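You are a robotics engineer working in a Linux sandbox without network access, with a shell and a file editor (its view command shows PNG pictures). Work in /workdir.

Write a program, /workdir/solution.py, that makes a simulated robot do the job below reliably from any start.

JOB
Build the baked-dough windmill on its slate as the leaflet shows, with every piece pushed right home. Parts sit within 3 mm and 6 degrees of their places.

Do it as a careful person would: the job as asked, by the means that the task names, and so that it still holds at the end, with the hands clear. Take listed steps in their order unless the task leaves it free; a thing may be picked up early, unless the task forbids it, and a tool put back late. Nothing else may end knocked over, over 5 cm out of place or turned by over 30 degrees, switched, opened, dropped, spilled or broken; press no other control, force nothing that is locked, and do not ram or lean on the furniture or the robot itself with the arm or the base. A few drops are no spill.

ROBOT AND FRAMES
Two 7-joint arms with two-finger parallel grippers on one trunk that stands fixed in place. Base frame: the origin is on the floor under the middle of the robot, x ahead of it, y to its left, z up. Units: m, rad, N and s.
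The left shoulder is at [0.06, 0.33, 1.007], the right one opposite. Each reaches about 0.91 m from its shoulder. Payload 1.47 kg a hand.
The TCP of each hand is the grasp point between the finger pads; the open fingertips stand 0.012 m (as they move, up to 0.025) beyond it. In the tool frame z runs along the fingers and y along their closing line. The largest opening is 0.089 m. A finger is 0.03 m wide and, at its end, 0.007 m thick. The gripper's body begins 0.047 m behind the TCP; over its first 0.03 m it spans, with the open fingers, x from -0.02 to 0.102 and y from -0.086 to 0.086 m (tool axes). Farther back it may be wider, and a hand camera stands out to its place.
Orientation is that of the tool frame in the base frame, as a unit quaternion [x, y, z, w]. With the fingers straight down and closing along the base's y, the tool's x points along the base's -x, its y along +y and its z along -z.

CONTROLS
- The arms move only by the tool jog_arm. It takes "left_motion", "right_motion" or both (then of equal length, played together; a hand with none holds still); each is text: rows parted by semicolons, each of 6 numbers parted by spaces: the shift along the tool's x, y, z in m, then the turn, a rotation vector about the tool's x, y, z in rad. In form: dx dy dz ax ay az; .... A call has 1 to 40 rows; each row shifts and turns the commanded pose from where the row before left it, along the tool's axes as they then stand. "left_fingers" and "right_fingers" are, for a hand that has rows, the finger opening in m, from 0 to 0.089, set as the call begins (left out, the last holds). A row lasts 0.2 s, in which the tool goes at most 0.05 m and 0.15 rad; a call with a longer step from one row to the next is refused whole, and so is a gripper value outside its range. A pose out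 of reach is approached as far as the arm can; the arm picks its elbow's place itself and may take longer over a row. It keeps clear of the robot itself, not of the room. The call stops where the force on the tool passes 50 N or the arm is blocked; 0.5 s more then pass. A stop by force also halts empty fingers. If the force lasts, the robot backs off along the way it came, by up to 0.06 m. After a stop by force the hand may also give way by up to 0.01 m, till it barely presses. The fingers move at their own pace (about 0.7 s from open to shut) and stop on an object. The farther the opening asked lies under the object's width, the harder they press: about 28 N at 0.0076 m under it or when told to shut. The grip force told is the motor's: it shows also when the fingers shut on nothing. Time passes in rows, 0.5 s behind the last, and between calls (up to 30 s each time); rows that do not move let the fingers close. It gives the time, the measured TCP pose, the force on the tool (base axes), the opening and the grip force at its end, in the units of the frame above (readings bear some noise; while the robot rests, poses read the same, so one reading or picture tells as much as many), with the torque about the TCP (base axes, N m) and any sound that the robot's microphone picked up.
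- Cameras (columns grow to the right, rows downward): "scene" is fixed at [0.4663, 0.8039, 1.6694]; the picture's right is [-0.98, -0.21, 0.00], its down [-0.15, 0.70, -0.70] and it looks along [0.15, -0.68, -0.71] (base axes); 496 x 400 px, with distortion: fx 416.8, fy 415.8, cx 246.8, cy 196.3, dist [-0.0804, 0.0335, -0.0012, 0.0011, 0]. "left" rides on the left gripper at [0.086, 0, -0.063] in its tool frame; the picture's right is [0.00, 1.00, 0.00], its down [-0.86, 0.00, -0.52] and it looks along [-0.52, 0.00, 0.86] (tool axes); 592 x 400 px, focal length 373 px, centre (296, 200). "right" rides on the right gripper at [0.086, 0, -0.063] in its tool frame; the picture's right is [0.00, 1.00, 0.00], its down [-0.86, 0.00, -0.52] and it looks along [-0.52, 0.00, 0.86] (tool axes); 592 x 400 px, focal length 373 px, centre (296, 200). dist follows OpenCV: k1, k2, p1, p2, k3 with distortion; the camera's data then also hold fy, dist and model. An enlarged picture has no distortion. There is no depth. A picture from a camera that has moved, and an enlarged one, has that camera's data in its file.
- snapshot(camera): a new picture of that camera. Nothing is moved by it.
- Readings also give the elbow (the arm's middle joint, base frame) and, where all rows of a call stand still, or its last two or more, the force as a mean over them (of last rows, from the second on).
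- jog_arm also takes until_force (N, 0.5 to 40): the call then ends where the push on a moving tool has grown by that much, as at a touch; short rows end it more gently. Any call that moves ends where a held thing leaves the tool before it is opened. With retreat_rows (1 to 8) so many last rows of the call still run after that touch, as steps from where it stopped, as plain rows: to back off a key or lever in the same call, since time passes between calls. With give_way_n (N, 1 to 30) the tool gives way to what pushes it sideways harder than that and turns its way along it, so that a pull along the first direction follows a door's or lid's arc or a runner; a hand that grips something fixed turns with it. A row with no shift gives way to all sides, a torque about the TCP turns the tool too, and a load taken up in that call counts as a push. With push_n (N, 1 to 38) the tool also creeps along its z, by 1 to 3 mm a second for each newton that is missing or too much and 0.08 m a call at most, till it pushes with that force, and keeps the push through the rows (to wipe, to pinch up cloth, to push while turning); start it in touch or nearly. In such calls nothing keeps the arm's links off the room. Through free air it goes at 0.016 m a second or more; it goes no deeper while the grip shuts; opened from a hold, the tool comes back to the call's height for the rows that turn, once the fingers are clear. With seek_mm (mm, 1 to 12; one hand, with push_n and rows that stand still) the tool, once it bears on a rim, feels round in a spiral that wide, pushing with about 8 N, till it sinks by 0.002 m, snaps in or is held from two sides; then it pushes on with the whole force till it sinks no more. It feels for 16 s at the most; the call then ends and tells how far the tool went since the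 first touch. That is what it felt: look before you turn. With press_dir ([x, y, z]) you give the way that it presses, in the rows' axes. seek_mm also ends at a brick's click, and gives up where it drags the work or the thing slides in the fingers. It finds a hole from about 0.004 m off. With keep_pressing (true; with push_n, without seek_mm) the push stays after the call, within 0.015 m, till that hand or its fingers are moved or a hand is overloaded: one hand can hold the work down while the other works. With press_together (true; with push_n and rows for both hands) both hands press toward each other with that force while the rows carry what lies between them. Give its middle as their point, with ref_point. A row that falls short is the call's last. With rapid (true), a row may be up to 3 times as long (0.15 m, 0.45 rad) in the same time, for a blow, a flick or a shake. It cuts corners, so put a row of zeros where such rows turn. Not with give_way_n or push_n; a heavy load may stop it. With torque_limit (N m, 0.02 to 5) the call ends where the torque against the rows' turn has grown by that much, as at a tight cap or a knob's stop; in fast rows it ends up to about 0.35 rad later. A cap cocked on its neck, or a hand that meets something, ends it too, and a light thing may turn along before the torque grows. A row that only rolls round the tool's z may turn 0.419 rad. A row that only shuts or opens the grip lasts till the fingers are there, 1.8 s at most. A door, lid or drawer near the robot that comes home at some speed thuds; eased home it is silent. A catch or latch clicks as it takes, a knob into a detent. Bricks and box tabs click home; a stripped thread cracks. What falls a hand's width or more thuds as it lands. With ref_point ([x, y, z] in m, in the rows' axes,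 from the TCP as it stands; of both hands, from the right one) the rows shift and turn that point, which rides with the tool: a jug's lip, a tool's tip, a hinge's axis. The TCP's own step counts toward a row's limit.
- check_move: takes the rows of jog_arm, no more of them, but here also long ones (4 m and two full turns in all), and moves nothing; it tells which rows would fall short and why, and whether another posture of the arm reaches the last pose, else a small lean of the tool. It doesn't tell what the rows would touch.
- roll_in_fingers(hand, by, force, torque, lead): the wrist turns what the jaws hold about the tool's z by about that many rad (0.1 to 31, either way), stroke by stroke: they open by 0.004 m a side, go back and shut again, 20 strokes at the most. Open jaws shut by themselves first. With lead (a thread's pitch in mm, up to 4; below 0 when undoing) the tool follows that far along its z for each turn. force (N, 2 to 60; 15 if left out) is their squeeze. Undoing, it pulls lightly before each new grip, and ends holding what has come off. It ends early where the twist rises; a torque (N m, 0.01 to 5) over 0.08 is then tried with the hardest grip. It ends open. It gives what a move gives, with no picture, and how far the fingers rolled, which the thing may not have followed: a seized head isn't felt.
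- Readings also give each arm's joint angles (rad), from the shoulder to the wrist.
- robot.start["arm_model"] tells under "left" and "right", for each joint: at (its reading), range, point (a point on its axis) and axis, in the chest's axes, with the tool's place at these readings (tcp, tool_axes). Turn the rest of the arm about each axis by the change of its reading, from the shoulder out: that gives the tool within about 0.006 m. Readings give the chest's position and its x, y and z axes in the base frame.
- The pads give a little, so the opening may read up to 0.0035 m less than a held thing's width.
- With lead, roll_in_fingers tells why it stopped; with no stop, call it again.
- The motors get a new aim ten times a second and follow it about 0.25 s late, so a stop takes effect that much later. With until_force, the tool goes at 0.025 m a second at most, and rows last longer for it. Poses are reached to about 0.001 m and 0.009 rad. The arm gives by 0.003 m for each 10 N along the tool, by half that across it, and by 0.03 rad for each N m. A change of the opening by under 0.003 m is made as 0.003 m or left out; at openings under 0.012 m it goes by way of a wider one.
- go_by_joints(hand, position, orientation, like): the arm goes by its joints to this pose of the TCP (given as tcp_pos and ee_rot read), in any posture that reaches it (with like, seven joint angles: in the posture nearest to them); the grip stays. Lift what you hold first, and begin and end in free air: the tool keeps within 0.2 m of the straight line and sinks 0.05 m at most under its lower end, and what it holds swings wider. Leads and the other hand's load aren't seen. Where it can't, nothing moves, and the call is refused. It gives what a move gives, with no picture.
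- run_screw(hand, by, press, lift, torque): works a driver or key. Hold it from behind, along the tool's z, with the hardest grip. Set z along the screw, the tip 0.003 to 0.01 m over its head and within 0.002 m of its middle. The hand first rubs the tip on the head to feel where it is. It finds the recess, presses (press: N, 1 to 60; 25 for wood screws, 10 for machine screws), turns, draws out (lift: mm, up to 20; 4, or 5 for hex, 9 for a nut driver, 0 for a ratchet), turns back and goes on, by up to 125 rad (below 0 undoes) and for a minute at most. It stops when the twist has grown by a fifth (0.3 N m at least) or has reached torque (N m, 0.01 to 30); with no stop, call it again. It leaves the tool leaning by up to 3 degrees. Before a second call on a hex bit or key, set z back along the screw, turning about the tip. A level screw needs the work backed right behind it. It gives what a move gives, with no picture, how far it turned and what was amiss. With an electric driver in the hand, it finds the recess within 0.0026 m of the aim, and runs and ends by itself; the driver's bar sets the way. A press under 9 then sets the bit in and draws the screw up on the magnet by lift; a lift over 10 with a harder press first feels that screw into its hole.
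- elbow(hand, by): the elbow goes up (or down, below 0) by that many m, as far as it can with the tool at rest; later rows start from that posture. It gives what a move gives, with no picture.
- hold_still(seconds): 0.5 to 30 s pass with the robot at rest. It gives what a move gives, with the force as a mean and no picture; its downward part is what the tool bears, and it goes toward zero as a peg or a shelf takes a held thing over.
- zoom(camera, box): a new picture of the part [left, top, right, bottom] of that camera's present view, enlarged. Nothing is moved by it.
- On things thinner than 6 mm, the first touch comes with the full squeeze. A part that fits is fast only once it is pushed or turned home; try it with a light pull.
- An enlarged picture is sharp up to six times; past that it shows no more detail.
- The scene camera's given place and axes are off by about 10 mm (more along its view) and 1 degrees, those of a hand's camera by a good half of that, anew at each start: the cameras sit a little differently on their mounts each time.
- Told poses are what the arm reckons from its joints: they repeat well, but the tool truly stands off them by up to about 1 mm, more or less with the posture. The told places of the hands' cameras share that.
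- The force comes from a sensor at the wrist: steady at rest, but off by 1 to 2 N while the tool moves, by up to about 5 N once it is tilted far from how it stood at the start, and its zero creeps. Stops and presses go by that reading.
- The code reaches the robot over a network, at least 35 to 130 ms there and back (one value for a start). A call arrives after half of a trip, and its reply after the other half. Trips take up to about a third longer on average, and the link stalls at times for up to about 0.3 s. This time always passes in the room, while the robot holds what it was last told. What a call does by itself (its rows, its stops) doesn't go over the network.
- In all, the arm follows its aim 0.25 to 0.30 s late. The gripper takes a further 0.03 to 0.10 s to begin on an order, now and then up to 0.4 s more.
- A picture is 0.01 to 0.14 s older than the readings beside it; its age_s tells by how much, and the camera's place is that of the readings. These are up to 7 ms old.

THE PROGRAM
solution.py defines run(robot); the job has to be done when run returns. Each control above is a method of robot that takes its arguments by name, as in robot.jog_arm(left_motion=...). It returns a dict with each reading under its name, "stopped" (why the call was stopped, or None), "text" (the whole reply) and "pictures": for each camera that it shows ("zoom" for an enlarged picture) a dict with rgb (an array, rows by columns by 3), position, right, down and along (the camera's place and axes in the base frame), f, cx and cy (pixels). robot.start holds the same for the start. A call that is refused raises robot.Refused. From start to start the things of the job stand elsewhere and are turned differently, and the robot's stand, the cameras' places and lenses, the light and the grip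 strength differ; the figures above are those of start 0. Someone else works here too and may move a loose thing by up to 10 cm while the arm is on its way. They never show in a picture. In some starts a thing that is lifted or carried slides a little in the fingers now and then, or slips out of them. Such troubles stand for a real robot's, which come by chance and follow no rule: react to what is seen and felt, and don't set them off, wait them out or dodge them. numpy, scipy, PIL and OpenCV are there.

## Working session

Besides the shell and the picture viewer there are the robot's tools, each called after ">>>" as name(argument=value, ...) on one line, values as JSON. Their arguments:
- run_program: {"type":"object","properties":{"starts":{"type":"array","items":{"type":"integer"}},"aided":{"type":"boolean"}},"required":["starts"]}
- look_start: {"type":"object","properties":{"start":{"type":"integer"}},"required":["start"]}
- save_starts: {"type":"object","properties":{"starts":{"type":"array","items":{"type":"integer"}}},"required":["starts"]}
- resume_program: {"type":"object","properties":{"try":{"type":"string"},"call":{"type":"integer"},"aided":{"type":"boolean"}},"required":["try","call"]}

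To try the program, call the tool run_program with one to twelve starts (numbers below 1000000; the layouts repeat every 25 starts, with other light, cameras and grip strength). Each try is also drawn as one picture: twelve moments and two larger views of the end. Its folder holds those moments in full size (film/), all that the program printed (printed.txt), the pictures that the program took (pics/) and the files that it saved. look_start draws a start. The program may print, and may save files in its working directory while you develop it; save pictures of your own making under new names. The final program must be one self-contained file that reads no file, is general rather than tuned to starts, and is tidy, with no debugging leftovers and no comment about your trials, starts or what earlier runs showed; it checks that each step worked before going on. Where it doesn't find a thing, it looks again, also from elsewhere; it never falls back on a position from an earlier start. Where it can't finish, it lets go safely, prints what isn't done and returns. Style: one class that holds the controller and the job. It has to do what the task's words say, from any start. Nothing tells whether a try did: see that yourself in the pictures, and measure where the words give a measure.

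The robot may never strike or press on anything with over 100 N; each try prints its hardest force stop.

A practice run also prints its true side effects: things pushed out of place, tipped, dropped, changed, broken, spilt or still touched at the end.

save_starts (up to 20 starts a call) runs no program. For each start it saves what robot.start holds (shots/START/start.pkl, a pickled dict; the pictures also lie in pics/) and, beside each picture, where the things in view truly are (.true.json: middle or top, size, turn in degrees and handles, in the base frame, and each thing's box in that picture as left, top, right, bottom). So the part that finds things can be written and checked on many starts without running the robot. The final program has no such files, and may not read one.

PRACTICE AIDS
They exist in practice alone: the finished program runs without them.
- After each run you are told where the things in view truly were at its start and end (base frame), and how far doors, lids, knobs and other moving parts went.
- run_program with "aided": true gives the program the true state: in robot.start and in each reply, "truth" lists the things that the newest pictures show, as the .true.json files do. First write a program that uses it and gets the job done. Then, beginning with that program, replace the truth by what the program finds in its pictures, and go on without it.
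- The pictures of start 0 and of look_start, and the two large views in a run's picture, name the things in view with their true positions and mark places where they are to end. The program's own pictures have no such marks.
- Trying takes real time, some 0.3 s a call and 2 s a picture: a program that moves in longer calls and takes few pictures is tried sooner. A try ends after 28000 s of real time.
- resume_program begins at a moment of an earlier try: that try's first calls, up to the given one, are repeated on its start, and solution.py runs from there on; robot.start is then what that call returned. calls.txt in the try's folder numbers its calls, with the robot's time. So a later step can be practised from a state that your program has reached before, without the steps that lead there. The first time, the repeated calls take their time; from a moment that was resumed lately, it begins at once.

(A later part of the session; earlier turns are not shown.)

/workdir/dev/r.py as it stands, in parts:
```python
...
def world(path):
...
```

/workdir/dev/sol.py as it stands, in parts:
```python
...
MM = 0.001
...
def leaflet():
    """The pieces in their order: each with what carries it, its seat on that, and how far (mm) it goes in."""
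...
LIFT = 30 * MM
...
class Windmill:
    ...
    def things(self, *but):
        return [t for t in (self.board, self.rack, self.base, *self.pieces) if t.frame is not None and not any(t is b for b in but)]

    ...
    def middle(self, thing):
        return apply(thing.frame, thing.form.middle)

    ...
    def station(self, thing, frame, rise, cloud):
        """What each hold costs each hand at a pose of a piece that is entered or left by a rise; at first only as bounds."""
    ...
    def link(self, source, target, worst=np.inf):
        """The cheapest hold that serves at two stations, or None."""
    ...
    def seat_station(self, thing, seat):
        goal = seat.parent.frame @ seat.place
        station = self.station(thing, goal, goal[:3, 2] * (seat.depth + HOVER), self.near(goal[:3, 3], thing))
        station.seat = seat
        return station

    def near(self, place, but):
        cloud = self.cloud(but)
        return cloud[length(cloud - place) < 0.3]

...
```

```bash
cd /workdir && cat src/e_hunt.py dev/hooks.py dev/r.py dev/g1.py
```

```text
# ---------------------------------------------------------------- finding things

# Brightness, redness and yellowness (logarithms) against the dough of the base, with their spreads.
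COLOURS = {'brown': [(-0.2, -0.03, 0.07), (0.55, 0.1, 0.19)], 'gold': [(0.25, -0.26, 0.31), (0.55, 0.11, 0.055)],
           'dark': [(-0.55, -0.05, -0.08), (0.4, 0.12, 0.15)], 'flour': [(0.45, -0.36, 0.21), (0.5, 0.08, 0.055)],
           'slate': [(-0.6, -0.38, 0.1), (0.45, 0.12, 0.11)], 'board': [(0.5, -0.35, 0.21), (0.35, 0.05, 0.05)],
           'wood': [(0.25, -0.19, 0.2), (0.4, 0.07, 0.06)]}
USUAL_DOUGH = np.array([135.0, 80.0, 46.0])
ASPECTS = directions(160).astype(np.float32)
UNKNOWN = 0.4


def tint(rgb, dough):
    red, green, blue = np.moveaxis(np.log((rgb + 5) / (dough + 5)), -1, 0)
    return np.stack([(red + green + blue) / 3, red - green, green - blue - 1.3 * (red - green)], axis=-1)


def colour_match(tints, colour):
    mean, spread = np.array(COLOURS[colour], np.float32)
    return np.exp(-0.25 * length((tints - mean) / spread) ** 3)


def shadow_of(view, others):
    """The part of a picture that the fingers and other things take up."""
    mask = np.zeros(view.size[::-1], np.uint8)
    for form, frame, margin in [*view.screens, *others]:
        local = inv(camera(view)) @ frame
        for body in form.solids if margin >= 0 else ():
            points = apply(local, body.corners)
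            if points[:, 2].min() > 0.01:
                hull = cv2.convexHull(pixels(view, points).round().astype(np.int32))
                cv2.fillConvexPoly(mask, hull, 1)
                cv2.polylines(mask, [hull], True, 1, max(1, round(2 * margin * view.focal / points[:, 2].mean())))
    return mask


def evidence(view, shadow, slack):
    """Maps of a picture, in hundredths above or below not knowing: edges in eight directions, spread by slack pixels, then the colours."""
    if view.maps is None:
        slopes = [cv2.Sobel(view.image, cv2.CV_32F, *axis) / 8 for axis in ((1, 0), (0, 1))]
        across = np.array([length(-np.sin(a) * slopes[0] + np.cos(a) * slopes[1]) for a in np.arange(8, dtype=np.float32) * np.pi / 8])
        contrast = np.maximum(across - np.roll(across, 4, axis=0), 1e-3) / (view.image.mean(axis=2) + 30)
        tints = tint(view.image, np.float32(view.lenses[view.hand].dough))
        edges, colours, view.maps = 1 / (1 + (0.06 / contrast) ** 2), [colour_match(tints, c) for c in COLOURS], []
        for _ in range(4):
            near = [cv2.GaussianBlur(cv2.dilate(e, cv2.getStructuringElement(cv2.MORPH_CROSS, (3, 3))), (0, 0), 0.7) for e in edges]
            view.maps.append(np.int8(100 * (np.array([1.15 * n - 0.4 * cv2.blur(n, (13, 13)) for n in near] + colours) - UNKNOWN)))
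            edges = [cv2.dilate(e, np.ones((2, 2), np.uint8), anchor=(0, 0))[::2, ::2] for e in edges]
            colours = [cv2.resize(c, edges[0].shape[::-1], interpolation=cv2.INTER_AREA) for c in colours]
    level = int(np.clip(np.log2(slack / 1.1), 0, 3))
    clear = np.pad(shadow[::2 ** level, ::2 ** level][1:-1, 1:-1] == 0, 1)
    return view.maps[level] * clear


def looked_up(view, maps, layers, columns, rows):
    scale = np.float32(maps.shape[2] / view.size[0])
    columns, rows = (np.clip((at + np.float32(0.5)) * scale, 0, size - 1).astype(np.int32) for at, size in zip((columns, rows), maps.shape[:0:-1]))
    return maps.take((layers * maps.shape[1] + rows) * maps.shape[2] + columns) * np.float32(0.01)


def spread_over(index, weights, count):
    """A fixed number of picks, each as often as its weight asks."""
    return index[np.searchsorted(np.cumsum(weights) / weights.sum(), (np.arange(count) + 0.5) / count)] if len(index) else np.zeros(count, int)


def aspects(form):
    """For each direction of view: 40 edge points that a shape shows, 16 coloured points, points just along those edges; and the colours."""
    if form.aspects is None:
        rows = []
        for way in ASPECTS:
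            eye = form.middle + 0.3 * way
            edge, face = outline(form, eye, 140), np.flatnonzero(form.normals @ way > 0.1)
            face = spread_over(face, form.normals[face] @ way, 40)
            face = face[~hides(form, form.skin[face], eye)]
            edge, face = spread_over(edge, length(np.cross(form.along[edge], way)) + 1e-6, 40), spread_over(face, np.ones(len(face)), 16)
            points = np.vstack([form.points[edge], form.skin[face], form.points[edge] + MM * form.along[edge]])
            rows.append((np.insert(points, 3, 1, axis=1).T, [8 + list(COLOURS).index(c) for c in form.colours[face]]))
        form.aspects = [np.array(part, kind) for part, kind in zip(zip(*rows), (np.float32, np.int32))]
    return form.aspects


def likeness(view, shadow, form, frames, step):
    """How much a picture speaks for (above zero) or against a shape at each of many poses, good to about a step."""
    points, layers = aspects(form)
    back, marks = np.float32(inv(camera(view))), np.zeros(len(frames))
    lens = np.float32([[view.focal, 0, view.centre[0], 0], [0, view.focal, view.centre[1], 0], [0, 0, 1, 0]]) @ back
    middles = (np.float32(frames).reshape(-1, 4) @ np.float32([*form.middle, 1])).reshape(-1, 4)
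    x, y, depth = lens @ middles.T
    reach = 0.5 * form.radius * view.focal
    shown = np.flatnonzero((depth > 0.05) & (np.minimum(x, y) > -reach) & (x < view.size[0] * depth + reach) & (y < view.size[1] * depth + reach))
    if len(shown):
        maps = evidence(view, shadow, 0.6 * step * view.focal / np.median(depth[shown]))
        for rows in np.array_split(shown, len(shown) // 1000 + 1):
            some = np.float32(frames[rows])
            which = (np.einsum('nij,ni->nj', some[:, :3, :3], np.float32(camera(view)[:3, 3]) - middles[rows, :3]) @ ASPECTS.T).argmax(axis=1)
            x, y, depth = (lens @ some @ points[which]).swapaxes(0, 1)
            x, y = x / depth, y / depth
            slant = np.int32(np.arctan2(y[:, 56:] - y[:, :40], x[:, 56:] - x[:, :40]) * np.float32(8 / np.pi) + np.float32(8.5)) & 7
            found = looked_up(view, maps, np.hstack([slant, layers[which]]), x[:, :56], y[:, :56])
            edges, colours = found[:, :40].mean(axis=1), found[:, 40:].mean(axis=1)
            marks[rows] = 0.4 * edges + 0.2 * colours + 0.4 * np.minimum(edges, colours)
    return marks


def grain(form):
    """The step in which a shape is looked for."""
    return np.clip(form.radius / 7, 4 * MM, 8 * MM)


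def unlike(kind, frames, count, apart):
    """Of many poses, the numbers of the first few of which no two put the piece in nearly the same place."""
    probes = kind.form.middle + kind.form.radius * np.vstack([0 * X, X, Y, Z]) * 0.7
    kept, left, points = [], np.arange(len(frames)), apply(frames, probes)
    while len(left) and len(kept) < count:
        kept.append(left[0])
        twins = apply(frames[left[0]] @ kind.alike, probes)
        near = length(points[left, 0] - twins[0, 0]) < 2 * apart
        near[near] = length(points[left[near], None] - twins).max(axis=2).min(axis=1) < apart
        left = left[~near]
    return np.array(kept)


def search(views, kind, frames, spread, others):
    """The poses, best first with their marks, that grow out of many guesses when they are laid on the pictures."""
    form, step, spread = kind.form, grain(kind.form), np.asarray(spread)
    shadows = [shadow_of(view, others) for view in views]
    for share, count in ((1, 40), (0.5, 16), (0.25, 5)):
        marks = sum(likeness(view, shadow, form, frames, share * step) for view, shadow in zip(views, shadows))
        order = np.argsort(-marks)[:3000]
        order = order[unlike(kind, frames[order], count, step * 1.2)]
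        best = np.float64(frames[order])
        jitter = RANDOM.normal(size=(len(best), 50, 6)) * np.minimum(spread, 0.5 * share * step / np.array([1, 1, 1, *[form.radius] * 3]))
        frames = np.vstack([best, *nudged(best[:, None], apply(best, form.middle[None]), jitter)])
    fits = []
    for frame in best[marks[order] >= marks[order[0]] - 0.4 * abs(marks[order[0]])]:
        middles = np.array([apply(inv(camera(view)) @ frame, form.middle) for view in views])
        nearest = [views[i] for i in np.argsort(middles[:, 2]) if in_picture(views[i], pixels(views[i], middles[i]), -10)][:5]
        reach = np.clip(0.3 * step * views[0].focal / middles[:, 2].mean(), 2.5, 8)
        frame, mark, _ = refine(nearest, form, pose(frame[:3, 3], turn_of(frame)), np.minimum(spread, [3 * MM] * 3 + [0.15] * 3), (reach, 0.7 * reach, 2, 1.5), others)
        fits.append((colouring(nearest, form, frame, others) * mark, frame))
    return sorted(fits, key=lambda fit: -fit[0])


def colours_seen(view, form, frame, others):
    """The picture's colours on the skin of a shape, and the colours that it has there."""
    points = apply(frame, form.skin)
    seen = (unit(camera(view)[:3, 3] - points) * (form.normals @ frame[:3, :3].T)).sum(axis=1) > 0.3
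    seen[seen] = unhidden(view, points[seen], [*view.screens, *others, (form, frame, -0.05 * MM)])
    spots = pixels(view, apply(inv(camera(view)), points[seen]))
    return sampled(view.image, spots) if len(spots) else np.zeros((0, 3)), form.colours[seen]


def colouring(views, form, frame, others):
    """How well the colours fit (0 to 1)."""
    marks = [[0]]
    for view in views:
        rgb, colours = colours_seen(view, form, frame, others)
        marks += [colour_match(tint(rgb[colours == c], view.lenses[view.hand].dough), c) for c in set(colours)]
    return min(1, np.concatenate(marks).mean() / 0.6)


def headings(kind, stance):
    """A stance turned every way about the vertical, as finely as the search needs."""
    folds = max(1, np.sum(kind.alike[:, :3, :3] @ stance[2, :3] @ stance[2, :3] > 0.999))
    count = int(np.ceil(2 * np.pi / folds * length(apply(stance, kind.form.corners - kind.form.middle)[:, :2]).max() / (1.3 * grain(kind.form))))
    return spin(Z, np.arange(count) * 360 / folds / count) @ stance


def likely_spots(views, form, spots, ground, others):
    """Spots, the likeliest first, over which the pictures show edges and the colours of a shape."""
    names, counts = np.unique(form.colours, return_counts=True)
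    layers = [8 + list(COLOURS).index(name) for name in names[counts > 0.2 * counts.sum()]]
    middles, marks, seen = np.column_stack([spots, ground(spots) + min(np.ptp(form.corners[:, 2]) / 2, 0.02)]), 0, 0.7
    for view in views:
        points, shadow = apply(inv(camera(view)), middles), shadow_of(view, others)
        size = np.clip(np.median(np.ptp(form.corners, axis=0)), 0.016, 0.04) * view.focal / max(0.05, np.median(points[:, 2]))
        maps = evidence(view, shadow, size / 5)
        span = (max(3, round(size * maps.shape[2] / view.size[0])),) * 2
        clear = maps.any(axis=0)
        edges, colours = (cv2.blur(np.float32(maps[rows].max(axis=0) + 100 * UNKNOWN) * clear, span) for rows in (slice(8), layers))
        shown = np.minimum(edges / 50, 1) * np.minimum(colours / 70, 1) ** 2
        marks = marks + looked_up(view, (100 * shown * clear)[None], 0, *pixels(view, points).T)
        seen = seen + looked_up(view, 100 * clear[None], 0, *pixels(view, points).T)
    return spots[np.argsort(-marks / seen)[:max(1, np.sum(marks > 0.08 * seen))]]


def lying(form, turns, spots, ground):
    """Poses of a shape, in given turns, resting at the first of some spots."""
    spots = spots[:max(1, 50000 // len(turns))]
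    frames = np.repeat(np.float32(turns @ pose(-form.middle))[:, None], len(spots), axis=1)
    for row in frames:
        feet = apply(row[0], form.feet)
        feet = feet[np.argsort(feet[:, 2])[:max(4, min(24, np.sum(feet[:, 2] < feet[:, 2].min() + 13 * MM)))]]
        row[:, :3, 3] += np.column_stack([spots, (ground(spots[:, None] + feet[:, :2]) - feet[:, 2]).max(axis=1)])
    return frames.reshape(-1, 4, 4)


def on_board(spots):
    return np.full(spots.shape[:-1], TABLE + 0.012)


def spots_within(low, high, step):
    return np.stack(np.meshgrid(*(np.arange(a, b, step) for a, b in zip(low, high)), indexing='ij'), axis=-1)


def find_board(views, around, top):
    """The pale board under everything: its shape and pose."""
    spots = spots_within(around - [0.4, 0.6], around + [0.3, 0.6], 2 * MM)
    pale = seen = 0
    for view in views:
        where = pixels(view, apply(inv(camera(view)), np.insert(spots, 2, top, axis=-1)))
        clear = in_picture(view, where) & (sampled(np.float32(shadow_of(view, [])), where)[..., 0] < 0.5)
        pale = pale + clear * colour_match(tint(sampled(view.image, where), view.lenses[view.hand].dough), 'board')
        seen = seen + clear
    mask = cv2.morphologyEx(np.uint8(pale > 0.35 * seen), cv2.MORPH_OPEN, np.ones((3, 3), np.uint8))
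    _, labels, stats, _ = cv2.connectedComponentsWithStats(mask)
    patches = 1 + np.flatnonzero(stats[1:, cv2.CC_STAT_AREA] > 0.1 * stats[1:, cv2.CC_STAT_AREA].max())
    centre, size, angle = cv2.minAreaRect(np.float32(spots[np.isin(labels, patches)] / MM))
    return shape([block(*np.add(size, 1), (-12, 0), 'board')], spacing=6), pose([*np.multiply(centre, MM), top], Z * angle * DEG)


# ======== DEV HOOKS
import pickle, time, traceback, base64, zlib
np.set_printoptions(precision=1, suppress=True, linewidth=200)
TN={'little flour sack':'flour sack','large tower storey':'large storey','medium tower storey':'medium storey','small tower storey':'small storey','dark windmill roof':'roof','windmill base':'base','square axle':'axle','hub ring':'hub cap','dark sail cross-arm':'dark sail','light sail cross-arm':'light sail','slotted drying block':'rack'}
CFG=globals().get('CFG',{}); TRIES=CFG.get('tries',TRIES)
class Spy:
    def __init__(s,robot,n=0):
        s.r=robot; s.n=n; s.start=robot.start; s.Refused=robot.Refused; s.truth=robot.start.get('truth',[]); s.t=robot.start['time_s']
    def __getattr__(s,name):
        f=getattr(s.r,name)
        def call(**kw):
            s.n+=1
            try: out=f(**kw)
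            except s.Refused as e: LOG('REFUSED',name,e); raise
            s.t=out.get('time_s',s.t)
            if out.get('pictures') and 'truth' in out: s.truth=out['truth']
            h='left' if 'left_motion' in kw else 'right'
            if out.get('stopped') or 'until_force' in kw: LOG('STOP' if out.get('stopped') else 'free',(out['stopped'] or '')[:CFG.get('cut',0)] if 'as much as was asked' in (out['stopped'] or '') else out['stopped'] or '',np.array(out[h+'_tcp_pos'])*1000,'F',out[h+'_force'],'M',out[h+'_moment'])
            extra=[l for l in out.get('text','').split('\n') if l and not l.startswith(('left_','right_','chest','time_s','left joints','right joints','stopped'))] if name in('jog_arm','go_by_joints') else []
            if extra: LOG('TEXT',extra)
            return out
        return call
SPY=None; T0=time.time(); DEPTH=[0]
def LOG(*a):
    with open('log.txt','a') as f: print(f'{SPY.n:4d} {SPY.t:5.0f}s '+' '*DEPTH[0],*a,file=f)
def state_of(w):
    al=[w.base,w.rack,w.board]+w.pieces
    return dict(things=[{k:v for k,v in vars(t).items() if k not in('kind','form')} for t in al],board=None if w.board.form is None else w.board.form.corners,lenses={h:dict(vars(l)) for h,l in w.lenses.items()},
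                now={k:v for k,v in w.now.items() if k not in('pictures','truth','arm_model')},built=[next(i for i,t in enumerate(al) if t is b) for b in w.built],n=SPY.n if SPY else 0,arms=w.arms,truth=SPY.truth if SPY else [])
def restore(w,s):
    al=[w.base,w.rack,w.board]+w.pieces
    for t,d in zip(al,s['things']): vars(t).update(d)
    if s['board'] is not None: w.board.form=shape([solid(s['board']/MM,'board')],spacing=6)
    for h,l in s['lenses'].items(): vars(w.lenses[h]).update(l)
    w.built=[al[i] for i in s['built']]; w.arms=s['arms']
def dump(w,tag,**kw):
    pickle.dump(dict(state_of(w),**kw),open(f's{SPY.n:04d}_{tag}.pkl','wb'))
def vinfo(views): return [v.info for v in views]
def idx(w,t): return next(i for i,x in enumerate([w.base,w.rack,w.board]+w.pieces) if x is t)
def vs_truth(w,t):
    if t.frame is None: return ''
    c=[(length(w.middle(t)-x['centre']),x) for x in SPY.truth if TN.get(x['name'],x['name'])==t.name]
    if not c: return ''
    x=min(c,key=lambda a:a[0])[1]
    bt=[y for y in SPY.truth if y['name']=='windmill base']; d=w.middle(w.base)-bt[0]['centre'] if bt and t is not w.base else 0
    return f"err {(w.middle(t)-x['centre']-d)*1000} y{np.degrees(np.arctan2(t.frame[1,0],t.frame[0,0])):.1f}/{x['yaw']:.0f} t{np.degrees(np.arccos(np.clip(t.frame[2,2],-1,1))):.1f}/{x['tilt']}"
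def wrap(name,before=None,after=None):
    f=getattr(Windmill,name)
    def g(w,*a,**k):
        t=time.process_time(); b=before(w,*a,**k) if before else None; DEPTH[0]+=1
        try: r=f(w,*a,**k)
        except RuntimeError as e: DEPTH[0]-=1; LOG('!!',name,e); raise
        DEPTH[0]-=1
        if after: after(w,r,b,f'[{time.process_time()-t:.1f}s]',*a,**k)
        return r
    setattr(Windmill,name,g)
def a_look(w,v,b,t,hand,*a,**k): v.info=dict(n=SPY.n,hand=hand,opening=v.opening,other=w.tool(OTHER[hand]),oo=w.opening(OTHER[hand]))
wrap('look',None,a_look)
wrap('find_base',None,lambda w,r,b,t:LOG('base',w.base.frame[:3,3],vs_truth(w,w.base),t))
wrap('calibrate',lambda w,h:dump(w,'cal'),lambda w,r,b,t,h:LOG('calibrated',h,w.lenses[h].mount[:3,3]*1000,turn_of(w.lenses[h].mount)*1000,w.lenses[h].shift*1000,vs_truth(w,w.base),t))
def b_hunt(w,th,views,st,sp):
    if th.name=='gallery deck' and th.frame is None: dump(w,'survey',views=vinfo(views),truth0=SPY.start.get('truth'))
    elif th.frame is not None: dump(w,'hunt',views=vinfo(views),i=idx(w,th),stances=st,spots=sp)
wrap('hunt',b_hunt,lambda w,r,b,t,th,*a:LOG('hunt',th.name,round(th.mark,2),w.middle(th)*1000,vs_truth(w,th),t))
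wrap('tell_apart',lambda w,a,b:a.frame,lambda w,r,b,t,a,o:LOG('tell_apart swapped',a.frame is not b,vs_truth(w,a)))
wrap('seek',lambda w,th:LOG('seek',th.name))
def b_spot(w,th,views): dump(w,'spot',views=vinfo(views),i=idx(w,th)); return th.frame
wrap('spot',b_spot,lambda w,r,b,t,th,v:LOG('spot',th.name,round(refine(v,th.form,th.frame,NEARLY,(),w.screens(th))[1],2),'moved',np.array(offset(th.kind,th.frame,b))*[1000,57.3],vs_truth(w,th),t))
def b_reg(w,views,about,things,leeways,*a): dump(w,'reg',views=vinfo(views),i=[idx(w,t) for t in things],args=(about,leeways,*a))
def a_reg(w,r,b,t,views,about,things,*a):
    if len(a)>1 and a[1]>8 and r[2][1]>0.45: return
    moved,frames,marks=r; o=f'reg{len(views)} mill {marks[0]:.2f} {(apply(moved,about)-about)*1000}{np.degrees(turn_of(moved))}'
    for th,f,m in zip(things,frames,marks[1:]):
        g=f if th.hand else inv(moved)@f; R=w.tool(th.hand)[:3,:3] if th.hand else np.eye(3)
        o+=f' | {th.name} {m:.2f} {(apply(g,th.form.middle)-w.middle(th))@R*1000}{np.degrees(turn_of(g@inv(th.frame)))@R} '+vs_truth(w,SimpleNamespace(**dict(vars(th),frame=inv(moved)@f)))
    LOG(o)
wrap('register',b_reg,a_reg)
def b_route(w,th,seat,*a,**k): dump(w,'route',i=idx(w,th))
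wrap('route',b_route,lambda w,p,b,t,th,*a,**k:LOG('route',th.name,p.hand,'final' if p.target.seat is a[0] else 'SLOT' if p.target.seat else 'REST',round(p.cost,2),'w',round(p.width*1000),'z src',(p.start@p.tool)[:3,2].round(2).tolist(),'dst',(p.goal@p.tool)[:3,2].round(2).tolist(),t))
wrap('pick',None,lambda w,r,b,t,th,p:LOG('picked',r,'o',w.opening(p.hand),'F',w.now[p.hand+'_finger_force'],t))
def b_let(w,h):
    th=w.load(h); LOG('let go',th and th.name,w.now[h+'_force'],w.now['stopped'] and 'by force',th and w.middle(th)*1000)
wrap('let_go',b_let)
wrap('watch',None,lambda w,r,b,t,h,*a:LOG('watch',r,(w.tool(OTHER[h])@CAMERA)[:3,2],t))
wrap('verify',None,lambda w,r,b,t,th,*a:LOG('VERIFIED',th.name))
def b_mount(w,name,*a):
    dump(w,'mount'); LOG('==== MOUNT',name,f'real {time.time()-T0:.0f}')
    if len(w.built)-1>=CFG.get('stop',99): raise SystemExit
wrap('mount',b_mount)
for nm in ('travel','insert','set_down'): wrap(nm)
for nm in ('put_away','abandon'): wrap(nm,lambda w,t,nm=nm:LOG(nm,t.name))
def a_sight(w,r,b,t,eyes,th,*a): e=w.short_of(th,*r); LOG('short',e[:3]*1000,np.degrees(e[3:]),'F',w.now[th.hand+'_force'],t)
wrap('sight',lambda w,e,th,goal,seat,*a:dump(w,'sight',i=idx(w,th),goal=goal,seat=(idx(w,seat.parent),seat.place,seat.depth)) if CFG.get('sights') else 0,a_sight)
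_mount=Windmill.mount
def soft_mount(w,name,*a):
    try: _mount(w,name,*a)
    except RuntimeError as e:
        if name not in CFG.get('optional',()): raise
        print('SKIPPED',name); w.finish()
Windmill.mount=soft_mount
def run(robot):
    global SPY
    sts=[pickle.loads(zlib.decompress(base64.b64decode(x))) for x in CFG.get('states',[])]
    st=min(sts,key=lambda x:abs(x['now']['time_s']-robot.start['time_s'])) if sts and robot.start['time_s']>1 else None
    SPY=Spy(robot,st['n'] if st else 0)
    if st: SPY.start=dict(robot.start,**st['now'],arm_model=None,pictures={h:dict(f=l['focal']) for h,l in st['lenses'].items()}); globals()['arm_model']=lambda s,h: st['arms'][h]
    w=Windmill(SPY)
    if st:
        restore(w,st); w.survey=lambda:None; full=leaflet(); mount=w.mount; skip=[1+max([i for i,l in enumerate(full) if any(b.name==l[0] for b in w.built) and (i==0 or full[i-1][0]!=l[0] or sum(b.name==l[0] for b in w.built)>1)],default=-1)]
        def m(*a):
            if skip[0]: skip[0]-=1
            else: mount(*a)
        w.mount=m
    try: w.build()
    except SystemExit: pass
    except Exception: LOG(traceback.format_exc()); print(traceback.format_exc()[-600:])
    LOG('END',len(w.built)-1,f'real {time.time()-T0:.0f}'); dump(w,'end')
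# replay helpers
import sys,pickle,time,json,glob; sys.path.insert(0,'dev')
from sol import *
from PIL import Image
exec(open('dev/hooks.py').read().split("def dump(")[0])
class Dummy:
    class Refused(Exception): pass
    start=pickle.load(open('shots/1/start.pkl','rb'))
_K=kit()
import sol; sol.kit=lambda:_K
def world(path):
    s=pickle.load(open(path,'rb')); w=Windmill(Dummy); restore(w,s); w.now=s['now']; d=path.rsplit('/',1)[0]
    V=[]; calls=[int(l.split()[0]) for l in open(d+'/calls.txt') if l.split()[-1] in('snapshot','zoom')] if glob.glob(d+'/calls.txt') else [4,7,9,11,13,15,17,19,21,25,27,29,31,33,35,37,39]
    files=sorted((f for f in glob.glob(d+'/pics/*.png') if '/000_' not in f),key=lambda f:int(f.rsplit('/',1)[1].split('_')[0])); files=dict(zip(calls[::-1],files[::-1]))
    for i in s.get('views',[]):
        f=files[i['n']]; p=json.load(open(f[:-3]+'json')); p['rgb']=np.array(Image.open(f).convert('RGB'))
        v=view_of(p,i['hand'],i['opening'],w.lenses); v.screens.append((gripper(*[round(i['oo']/MM)]*2),i['other'],2*MM)); v.rgb=p['rgb']; V.append(v)
    w.all=[w.base,w.rack,w.board]+w.pieces
    return w,V,s
def draw(v,items,scale=1.5,crop=None,gamma=0.75,colour=(0,255,255)):
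    im=cv2.resize((255*(v.rgb/255.)**gamma).astype(np.uint8),None,fx=scale,fy=scale,interpolation=cv2.INTER_CUBIC); allp=[]
    for form,frame,others in items:
        s=sighting(v,form,frame,others)
        if not len(s.points): continue
        uv=pixels(v,apply(inv(camera(v))@frame,s.points)); allp.append(uv)
        for u in uv: cv2.circle(im,tuple(np.round(((u+.5)*scale-.5)*16).astype(int)),11,colour,-1,cv2.LINE_AA,4)
    if crop and allp:
        c=(np.vstack(allp).min(0)+np.vstack(allp).max(0))/2*scale; im=cv2.getRectSubPix(im,crop,tuple(map(float,c)))
    elif crop: im=np.zeros((crop[1],crop[0],3),np.uint8)
    return im
def sheet(ims,cols,name='dev/v.png'):
    ims=[cv2.resize(i,ims[0].shape[1::-1]) for i in ims]; ims=list(ims)+[np.zeros_like(ims[0])]*(-len(ims)%cols)
    cv2.imwrite(name,np.vstack([np.hstack(ims[i:i+cols]) for i in range(0,len(ims),cols)])[...,::-1])
def terr(w,t,T):
    c=[(length(w.middle(t)-x['centre']),x) for x in T or [] if TN.get(x['name'],x['name'])==t.name]
    return min(c,key=lambda a:a[0]) if c else (None,None)
# overlay of register results: g1.py run/sNNNN_reg.pkl ... [-2 second views only] [-r raw]
from r import *
CAP=[]
H=open('dev/hooks.py').read(); SPY=SimpleNamespace(truth=[]); LOG=print
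exec(H[H.index('def vs_truth'):H.index('def wrap(')]); exec(H[H.index('def a_reg'):H.index("wrap('register'")])
_ag=sol.agreement
def ag(seen,frames): CAP.extend(zip(seen,frames)); return _ag(seen,frames)
sol.agreement=ag
def overlay(v,scale=1.6,raw=False):
    im=cv2.resize((255*(v.rgb/255.)**.75).astype(np.uint8),None,fx=scale,fy=scale,interpolation=cv2.INTER_CUBIC)
    for k,(s,f) in enumerate([c for c in CAP if c[0].view is v and len(c[0].points) and not raw]):
        uv,n=projected(v,apply(f,s.points),s.along@f[:3,:3].T); off,cl=nearest_edges(v,uv,n,1.5); good=cl*np.exp(-(off/1.3)**2)>.3
        for u,g in zip(uv,good): cv2.circle(im,tuple(np.round(((u+.5)*scale-.5)*16).astype(int)),14,(0,255,255) if g else (255,0,255),-1,cv2.LINE_AA,4)
    return im
if __name__=='__main__':
    ims=[]
    for p in [a for a in sys.argv[1:] if a[0]!='-']:
        w,V,s=world(p); th=[w.all[i] for i in s['i']]; CAP.clear()
        about,lee,*more=s['args'] if 'args' in s else (w.middle(th[-1]),[IN_HAND if th[-1].hand else LOOSE])
        if 'args' not in s: th=th[-1:]
        SPY.truth=s['truth']; a_reg(w,w.register(V,about,th,lee,*more),0,0,V,about,th)
        ims+=[overlay(v,raw='-r' in sys.argv) for v in V['-2' in sys.argv:]]
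    sheet(ims,2)
```

```bash
cd /workdir && ls runs/022_start110 | head -5; grep -n "!!\|MOUNT" runs/022_start110/log.txt | cut -c1-150 | head -80
```

```text
calls.txt
film
film.png
log.txt
pics
25:  45   125s  ==== MOUNT two-window wall real 358
37:  62   159s  ==== MOUNT door wall real 479
52:  84   217s  ==== MOUNT one-window wall real 671
64: 102   271s  ==== MOUNT one-window wall real 813
78: 120   321s  ==== MOUNT flour sack real 961
92: 140   376s  ==== MOUNT flour sack real 1133
105: 160   429s  ==== MOUNT doorstep real 1305
127: 196   524s  ==== MOUNT wheat sheaf real 1580
129: 200   541s    !! spot the wheat sheaf does not show where it was
130: 200   541s   !! pick the wheat sheaf does not show where it was
135: 208   566s    !! spot the wheat sheaf does not show where it was
136: 208   566s   !! pick the wheat sheaf does not show where it was
141: 216   591s    !! spot the wheat sheaf does not show where it was
142: 216   591s   !! pick the wheat sheaf does not show where it was
147: 224   616s    !! spot the wheat sheaf does not show where it was
148: 224   616s   !! pick the wheat sheaf does not show where it was
149: 224   616s  !! mount the wheat sheaf could not be mounted
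150: 225   621s  ==== MOUNT picket fence real 1752
164: 243   664s  ==== MOUNT picket fence real 1872
180: 265   714s  ==== MOUNT gallery deck real 2021
192: 283   760s  ==== MOUNT large storey real 2139
208: 305   811s  ==== MOUNT medium storey real 2288
212: 312   832s   !! pick the medium storey is not between the fingers
233: 357   960s  ==== MOUNT small storey real 2595
246: 376  1009s  ==== MOUNT roof real 2678
260: 398  1062s  ==== MOUNT finial real 2766
274: 420  1115s  ==== MOUNT axle real 2854
300: 453  1176s  ==== MOUNT dark sail real 2993
328: 489  1246s  ==== MOUNT light sail real 3144
354: 524  1318s  ==== MOUNT hub cap real 3293
375: 554  1383s    !! sight the hub cap or its seat does not look as it should
376: 554  1383s   !! insert the hub cap or its seat does not look as it should
389: 573  1442s    !! sight the hub cap or its seat does not look as it should
390: 573  1442s   !! insert the hub cap or its seat does not look as it should
401: 590  1493s    !! sight the hub cap or its seat does not look as it should
402: 590  1493s   !! insert the hub cap or its seat does not look as it should
414: 607  1547s    !! sight the hub cap or its seat does not look as it should
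415: 607  1547s   !! insert the hub cap or its seat does not look as it should
416: 607  1547s  !! mount the hub cap could not be mounted
```

```bash
cd /workdir && grep -n "" runs/022_start100/log.txt | tail -32 | cut -c1-220; cat dev/p1.py
```

```text
29:  53   147s   picked None o 0.0073 F 20.3 [0.1s]
30:  57   169s    watch ['left', 'right'] [ 0.9  0.2 -0.5] [0.5s]
31:  59   169s     reg2 mill 0.78 [-0.6  0.9  0.1][-0.1 -0.2  0. ] | two-window wall 0.64 [-0.8  0.7  3.9][-0.5  0.2 -0.4] err [-0.1 -0.5  0.5] y-90.0/90 t0.2/0
32:  59   169s     reg2 mill 0.78 [-0.6  0.8 -0. ][-0.1 -0.3  0. ] | two-window wall 0.60 [ 1.   0.  -0.8][-0.  -0.3 -0.1] err [-1.  -0.6  0.9] y-91.4/90 t0.3/0
33:  59   169s    short [ 2.7  1.7 24.1] [ 0.2 -0.   0.2] F [0.1, -0.2, -0.5] [0.5s]
34:  62   171s     reg2 mill 0.73 [-0.7  0.7  0.1][-0.  -0.3  0. ] | two-window wall 0.64 [-0.1  0.2  0.1][ 0.   0.1 -0.2] err [-0.   0.2  0.2] y-89.7/90 t0.1/0
35:  62   171s    short [ 0.  -0.2 14.8] [ 0.1 -0.   0.5] F [0.3, -0.2, -0.3] [0.3s]
36:  64   176s    free  [691.4  -3.1 838.5] F [-1.3, 0.1, 4.8] M [0.23, 0.07, 0.04]
37:  64   176s    let go two-window wall [-1.3, 0.1, 4.8] None [692.1  -9.2 796.1]
38:  68   180s     reg2 mill 0.73 [-0.6  1.  -0.4][-0.  -0.3  0. ] | two-window wall 0.70 [ 0.3  0.3 -0.4][-0.2 -0.3 -0.5] err [ 0.5  0.5 -0. ] y-90.7/89 t0.3/0
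39:  68   180s    VERIFIED two-window wall
40:  68   180s   route two-window wall right final 2.02 w 80 z src [0.5, -0.0, -0.87] dst [0.5, -0.0, -0.87] [0.0s]
41:  72   196s    spot two-window wall 0.74 moved [0.7 0.5] err [-0.4  0.5  0.3] y-90.7/89 t0.0/0 [0.0s]
42:  74   201s    free  [687.5  -7.7 821.6] F [-0.4, 0.3, 0.2] M [-0.03, -0.04, -0.03]
43:  77   206s   picked None o 0.0777 F 4.4 [0.2s]
44:  79   216s    watch ['right', 'left'] [ 0.4 -0.9 -0.3] [0.4s]
45:  81   216s     reg2 mill 0.79 [-0.4 -0.   0.2][0.1 0.  0.1] | two-window wall 0.62 [ 0.6  1.  -0.5][ 0.  -0.5 -0.1] err [0.  0.3 0.7] y89.9/90 t0.5/1
46:  81   216s    short [ 0.5  0.3 27.3] [-0.5 -0.2  0.1] F [-0.4, 0.0, -0.1] [0.3s]
47:  83   221s    free  [819.4 -80.  822.5] F [-1.1, 0.1, 3.4] M [-0.07, 0.0, -0.05]
48:  83   221s    let go two-window wall [-1.1, 0.1, 3.4] None [823.8 -81.8 795.6]
49:  87   225s     reg2 mill 0.84 [-0.3  0.1  0.1][ 0.1 -0.1  0.1] | two-window wall 0.70 [-0.1 -0.4  0.1][-0.  -0.3  0. ] err [ 0.4 -0.6  0.5] y-90.1/90 t0.3/0
50:  87   225s    VERIFIED two-window wall
51:  87   225s  ==== MOUNT door wall real 685
52:  87   225s   seek door wall
53:  96   260s    hunt door wall 0.36 [573.8 264.4 794. ] err [-0.2  1.7  7. ] y89.9/-90 t179.2/0 [0.3s]
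54:  96   260s    hunt door wall 0.37 [573.6 264.8 786.3] err [-0.5  2.1 -0.7] y90.0/-90 t0.3/0 [0.3s]
55:  96   260s   !! route no hold takes the door wall to its seat
56:  96   260s   !! route no hold takes the door wall to its seat
57:  96   260s   !! route no hold takes the door wall to its seat
58:  96   260s   !! route no hold takes the door wall to its seat
59:  96   260s  !! mount the door wall could not be mounted
60:  97   266s  END 1 real 768
# offline planner test on saved layouts
import sys,traceback,resource
from fake import *
import sol
_K=kit(); sol.kit=lambda:_K
exec(open('dev/hooks.py').read().split("def dump(")[0])
V='-v' in sys.argv
class Once(Exception): pass
def pr(x): raise Once(x)
sol.print=pr
def setup(st):
    r=Fake(int(st)%25); w=Windmill(r); s=pickle.load(open(f'dev/lay{st}.pkl','rb')); restore(w,s); r.arms=w.arms
    for h in HANDS: r.put(h,posture(w.arms[h],PARKED[h][None])[0])
    w.now=r.now
    w.look=lambda *a,**k:None; w.spot=lambda *a:None; w.seek=lambda t:None; w.register=lambda v,about,t,*a,**k:(np.eye(4),[x.frame for x in t],[1]*(1+len(t)))
    for t in w.pieces: t.mark=1
    return r,w
if __name__=='__main__':
  for st in [a for a in sys.argv[1:] if a[0]!='-']:
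    r,w=setup(st); print('=====',st,w.base.frame[:3,3],flush=True); out=[]
    route=w.route; watch=w.watch
    def rt(th,*a,**k):
        t=time.process_time(); p=route(th,*a,**k); out.append(f"{p.hand[0]}{'' if p.target.seat is a[0] else '-SLOT' if p.target.seat else '-REST'} {p.cost:.1f} w{p.width*1000:.0f} "+(f"{(p.start@p.tool)[:3,2]}>{(p.goal@p.tool)[:3,2]}" if V else '')+f"[{time.process_time()-t:.1f}]"); return p
    def wt(h,*a):
        e=watch(h,*a); out.append('2eyes' if len(e)==2 else 'ONE-EYE'); return e
    w.route=rt; w.watch=wt
    for name,carrier,seat,depth in leaflet():
        t=time.process_time(); r0=r.rows; out.clear()
        try: w.mount(name,carrier,seat,depth*MM)
        except Exception as e:
            out.append(f'FAILED {e}')
            if not isinstance(e,Once): traceback.print_exc()
            parent=next(t for t in w.built if t.name==carrier); th=min([t for t in w.pieces if t.name==name and not any(t is b for b in w.built)],key=lambda t:t.hand is None)
            th.frame=parent.frame@seat; th.hand=None; w.built.append(th)
            for h in HANDS: r.put(h,posture(w.arms[h],PARKED[h][None])[0])
            w.now=r.now
        out[:]=[o for o in out if o!='2eyes']; print(f'{name[:9]}:',' | '.join(out),f'cpu {time.process_time()-t:.0f}'*(time.process_time()-t>5),end='\n' if V else '; ',flush=True)
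    print('rss',resource.getrusage(0).ru_maxrss//1000)
```

```bash
cd /workdir && sed -n 208,232p runs/022_start110/log.txt | cut -c1-260; ls runs/022_start100/*route*; cat > dev/t.py <<'EOF'
from r import *
import sys
w,V,s=world(sorted(glob.glob('runs/022_start100/*_route.pkl'))[-1])
th=w.all[s['i']]; print(th.name,th.frame.round(3), w.base.frame[:3,3], w.rack.frame[:3,3])
name,carrier,place,depth=leaflet()[1]
seat=SimpleNamespace(parent=w.base,place=place,depth=depth*MM)
source, target = w.station(th, th.frame, Z * LIFT, w.near(w.middle(th), th)), w.seat_station(th, seat)
print(np.isfinite(source.least).sum(1),np.isfinite(target.least).sum(1), np.isfinite(source.least+target.least).sum(1))
print(w.link(source,target))
print(np.isfinite(source.least).sum(1),np.isfinite(target.least).sum(1), np.isfinite(source.least+target.least).sum(1))
for t in w.things(): print(t.name,(w.middle(t)*1000).round(), round(t.mark,2))
EOF
python dev/t.py
```

```text
 305   811s  ==== MOUNT medium storey real 2288
 305   811s   route medium storey right final 1.74 w 25 z src [-0.44, 0.25, -0.86] dst [0.5, -0.0, -0.87] [0.1s]
 308   824s    spot medium storey 0.73 moved [0.6 0.6] err [-0.2  0.7  0.5] y59.5/60 t0.2/0 [0.0s]
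 310   829s    free  [ 503.1 -310.8  811.6] F [0.9, -0.1, -0.2] M [0.04, 0.14, 0.03]
 312   832s   !! pick the medium storey is not between the fingers
 312   832s   let go None [0.8, -0.1, -0.2] None None
 314   835s   seek medium storey
 321   858s    hunt medium storey 0.04 [ 466.8 -297.4  762.3] err [-126.9  -10.2   -9.7] y36.4/60 t94.0/0 [0.3s]
 321   858s    hunt medium storey 0.03 [ 466.4 -298.9  763.1] err [-127.3  -11.6   -8.9] y-79.7/60 t90.5/0 [0.3s]
 329   892s    hunt medium storey 0.71 [ 593.2 -288.4  772.8] err [-0.5 -1.1  0.8] y59.2/60 t1.0/0 [0.4s]
 336   920s    hunt medium storey 0.6 [ 593.6 -288.1  772.5] err [-0.1 -0.9  0.5] y60.3/60 t0.9/0 [0.4s]
 336   920s    hunt medium storey 0.58 [ 593.8 -287.9  772.3] err [ 0.1 -0.7  0.3] y59.5/60 t0.5/0 [0.3s]
 336   920s   route medium storey right final 1.79 w 25 z src [-0.25, -0.45, -0.86] dst [0.5, -0.0, -0.87] [0.0s]
 338   925s    spot medium storey 0.56 moved [0.9 1.3] err [-1.  -1.1  0.4] y59.1/60 t0.2/0 [0.0s]
 340   930s    free  [ 597.5 -283.6  811. ] F [1.2, 0.2, 0.0] M [-0.01, 0.16, -0.07]
 343   935s   picked None o 0.0235 F 10.3 [0.1s]
 346   950s    watch ['right', 'left'] [-0.2 -0.8 -0.5] [0.4s]
 348   950s     reg2 mill 0.65 [ 1.4 -1.7  0.7][0.2 0.2 0.7] | medium storey 0.65 [-1.6  0.5  0.3][-0.4  0.6 -0.6] err [-1.4  1.6 -0.4] y-0.0/-180 t0.4/0 | large storey 0.59 [0.8 0.3 0.7][0. 0. 0.] err [-0.2  1.3  0.2] y-90.0/0 t0.0/0
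 348   950s    short [-3.3 -2.2 27.4] [-0.4  0.   0. ] F [1.0, 0.5, -0.5] [0.5s]
 351   952s     reg2 mill 0.65 [ 1.4 -2.1  0.5][0.1 0.2 0.7] | medium storey 0.67 [-1.6 -0.   0.5][-0.4  0.7 -0.4] err [-0.7  1.8 -0.7] y-0.1/-180 t0.1/0 | large storey 0.58 [0.8 0.3 0.7][ 0.1 -0.   0.4] err [-0.2  1.3  0.2] y-89.6/0 t0.1/0
 351   952s    short [ 0.5  0.6 17.1] [-0.  -0.1 -0.1] F [0.7, 0.3, -0.6] [0.5s]
 353   957s    STOP  [730.4  68.1 930.5] F [0.9, 0.6, 0.7] M [0.01, 0.13, -0.06]
 353   957s    let go medium storey [0.9, 0.6, 0.7] by force [735.4  68.4 891.8]
 357   960s     reg2 mill 0.60 [ 1.3 -2.1  0.8][0.2 0.1 0.6] | medium storey 0.58 [ 1.3 -0.1  0.2][-0.2  0.1  0.2] err [-0.7  1.8 -0.3] y-89.9/-179 t0.2/0
 357   960s    VERIFIED medium storey
runs/022_start100/s0046_route.pkl
runs/022_start100/s0068_route.pkl
runs/022_start100/s0096_route.pkl
door wall [[ 0.   1.   0.   0.6]
 [ 1.  -0.  -0.   0.3]
 [-0.   0.  -1.   0.8]
 [ 0.   0.   0.   1. ]] [ 0.8 -0.1  0.8] [0.7 0.2 0.8]
[894   0] [352 734] [0 0]
None
[894   0] [352 734] [0 0]
board [702. -81. 746.] 0
rack [651. 208. 759.] 0
base [762. -82. 763.] 0
two-window wall [824. -83. 795.] 0.7
door wall [574. 264. 794.] 0.39
one-window wall [678. 263. 786.] 0.41
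one-window wall [730. 263. 785.] 0.45
flour sack [584.  55. 773.] 0.54
flour sack [635. -30. 773.] 0.52
doorstep [523. 364. 745.] 0.72
wheat sheaf [730. 125. 791.] 0.48
picket fence [678. 153. 778.] 0.52
picket fence [626. 153. 778.] 0.52
gallery deck [ 702. -303.  765.] 0.73
large storey [ 722. -438.  772.] 0.69
medium storey [ 607. -448.  771.] 0.7
small storey [ 577. -355.  771.] 0.74
roof [ 576. -241.  776.] 0.69
finial [729. 181. 773.] 0.49
axle [ 587. -140.  760.] 0.76
dark sail [825. 209. 756.] 0.63
light sail [ 806. -398.  756.] 0.65
hub cap [586. -23. 756.] 0.77
```

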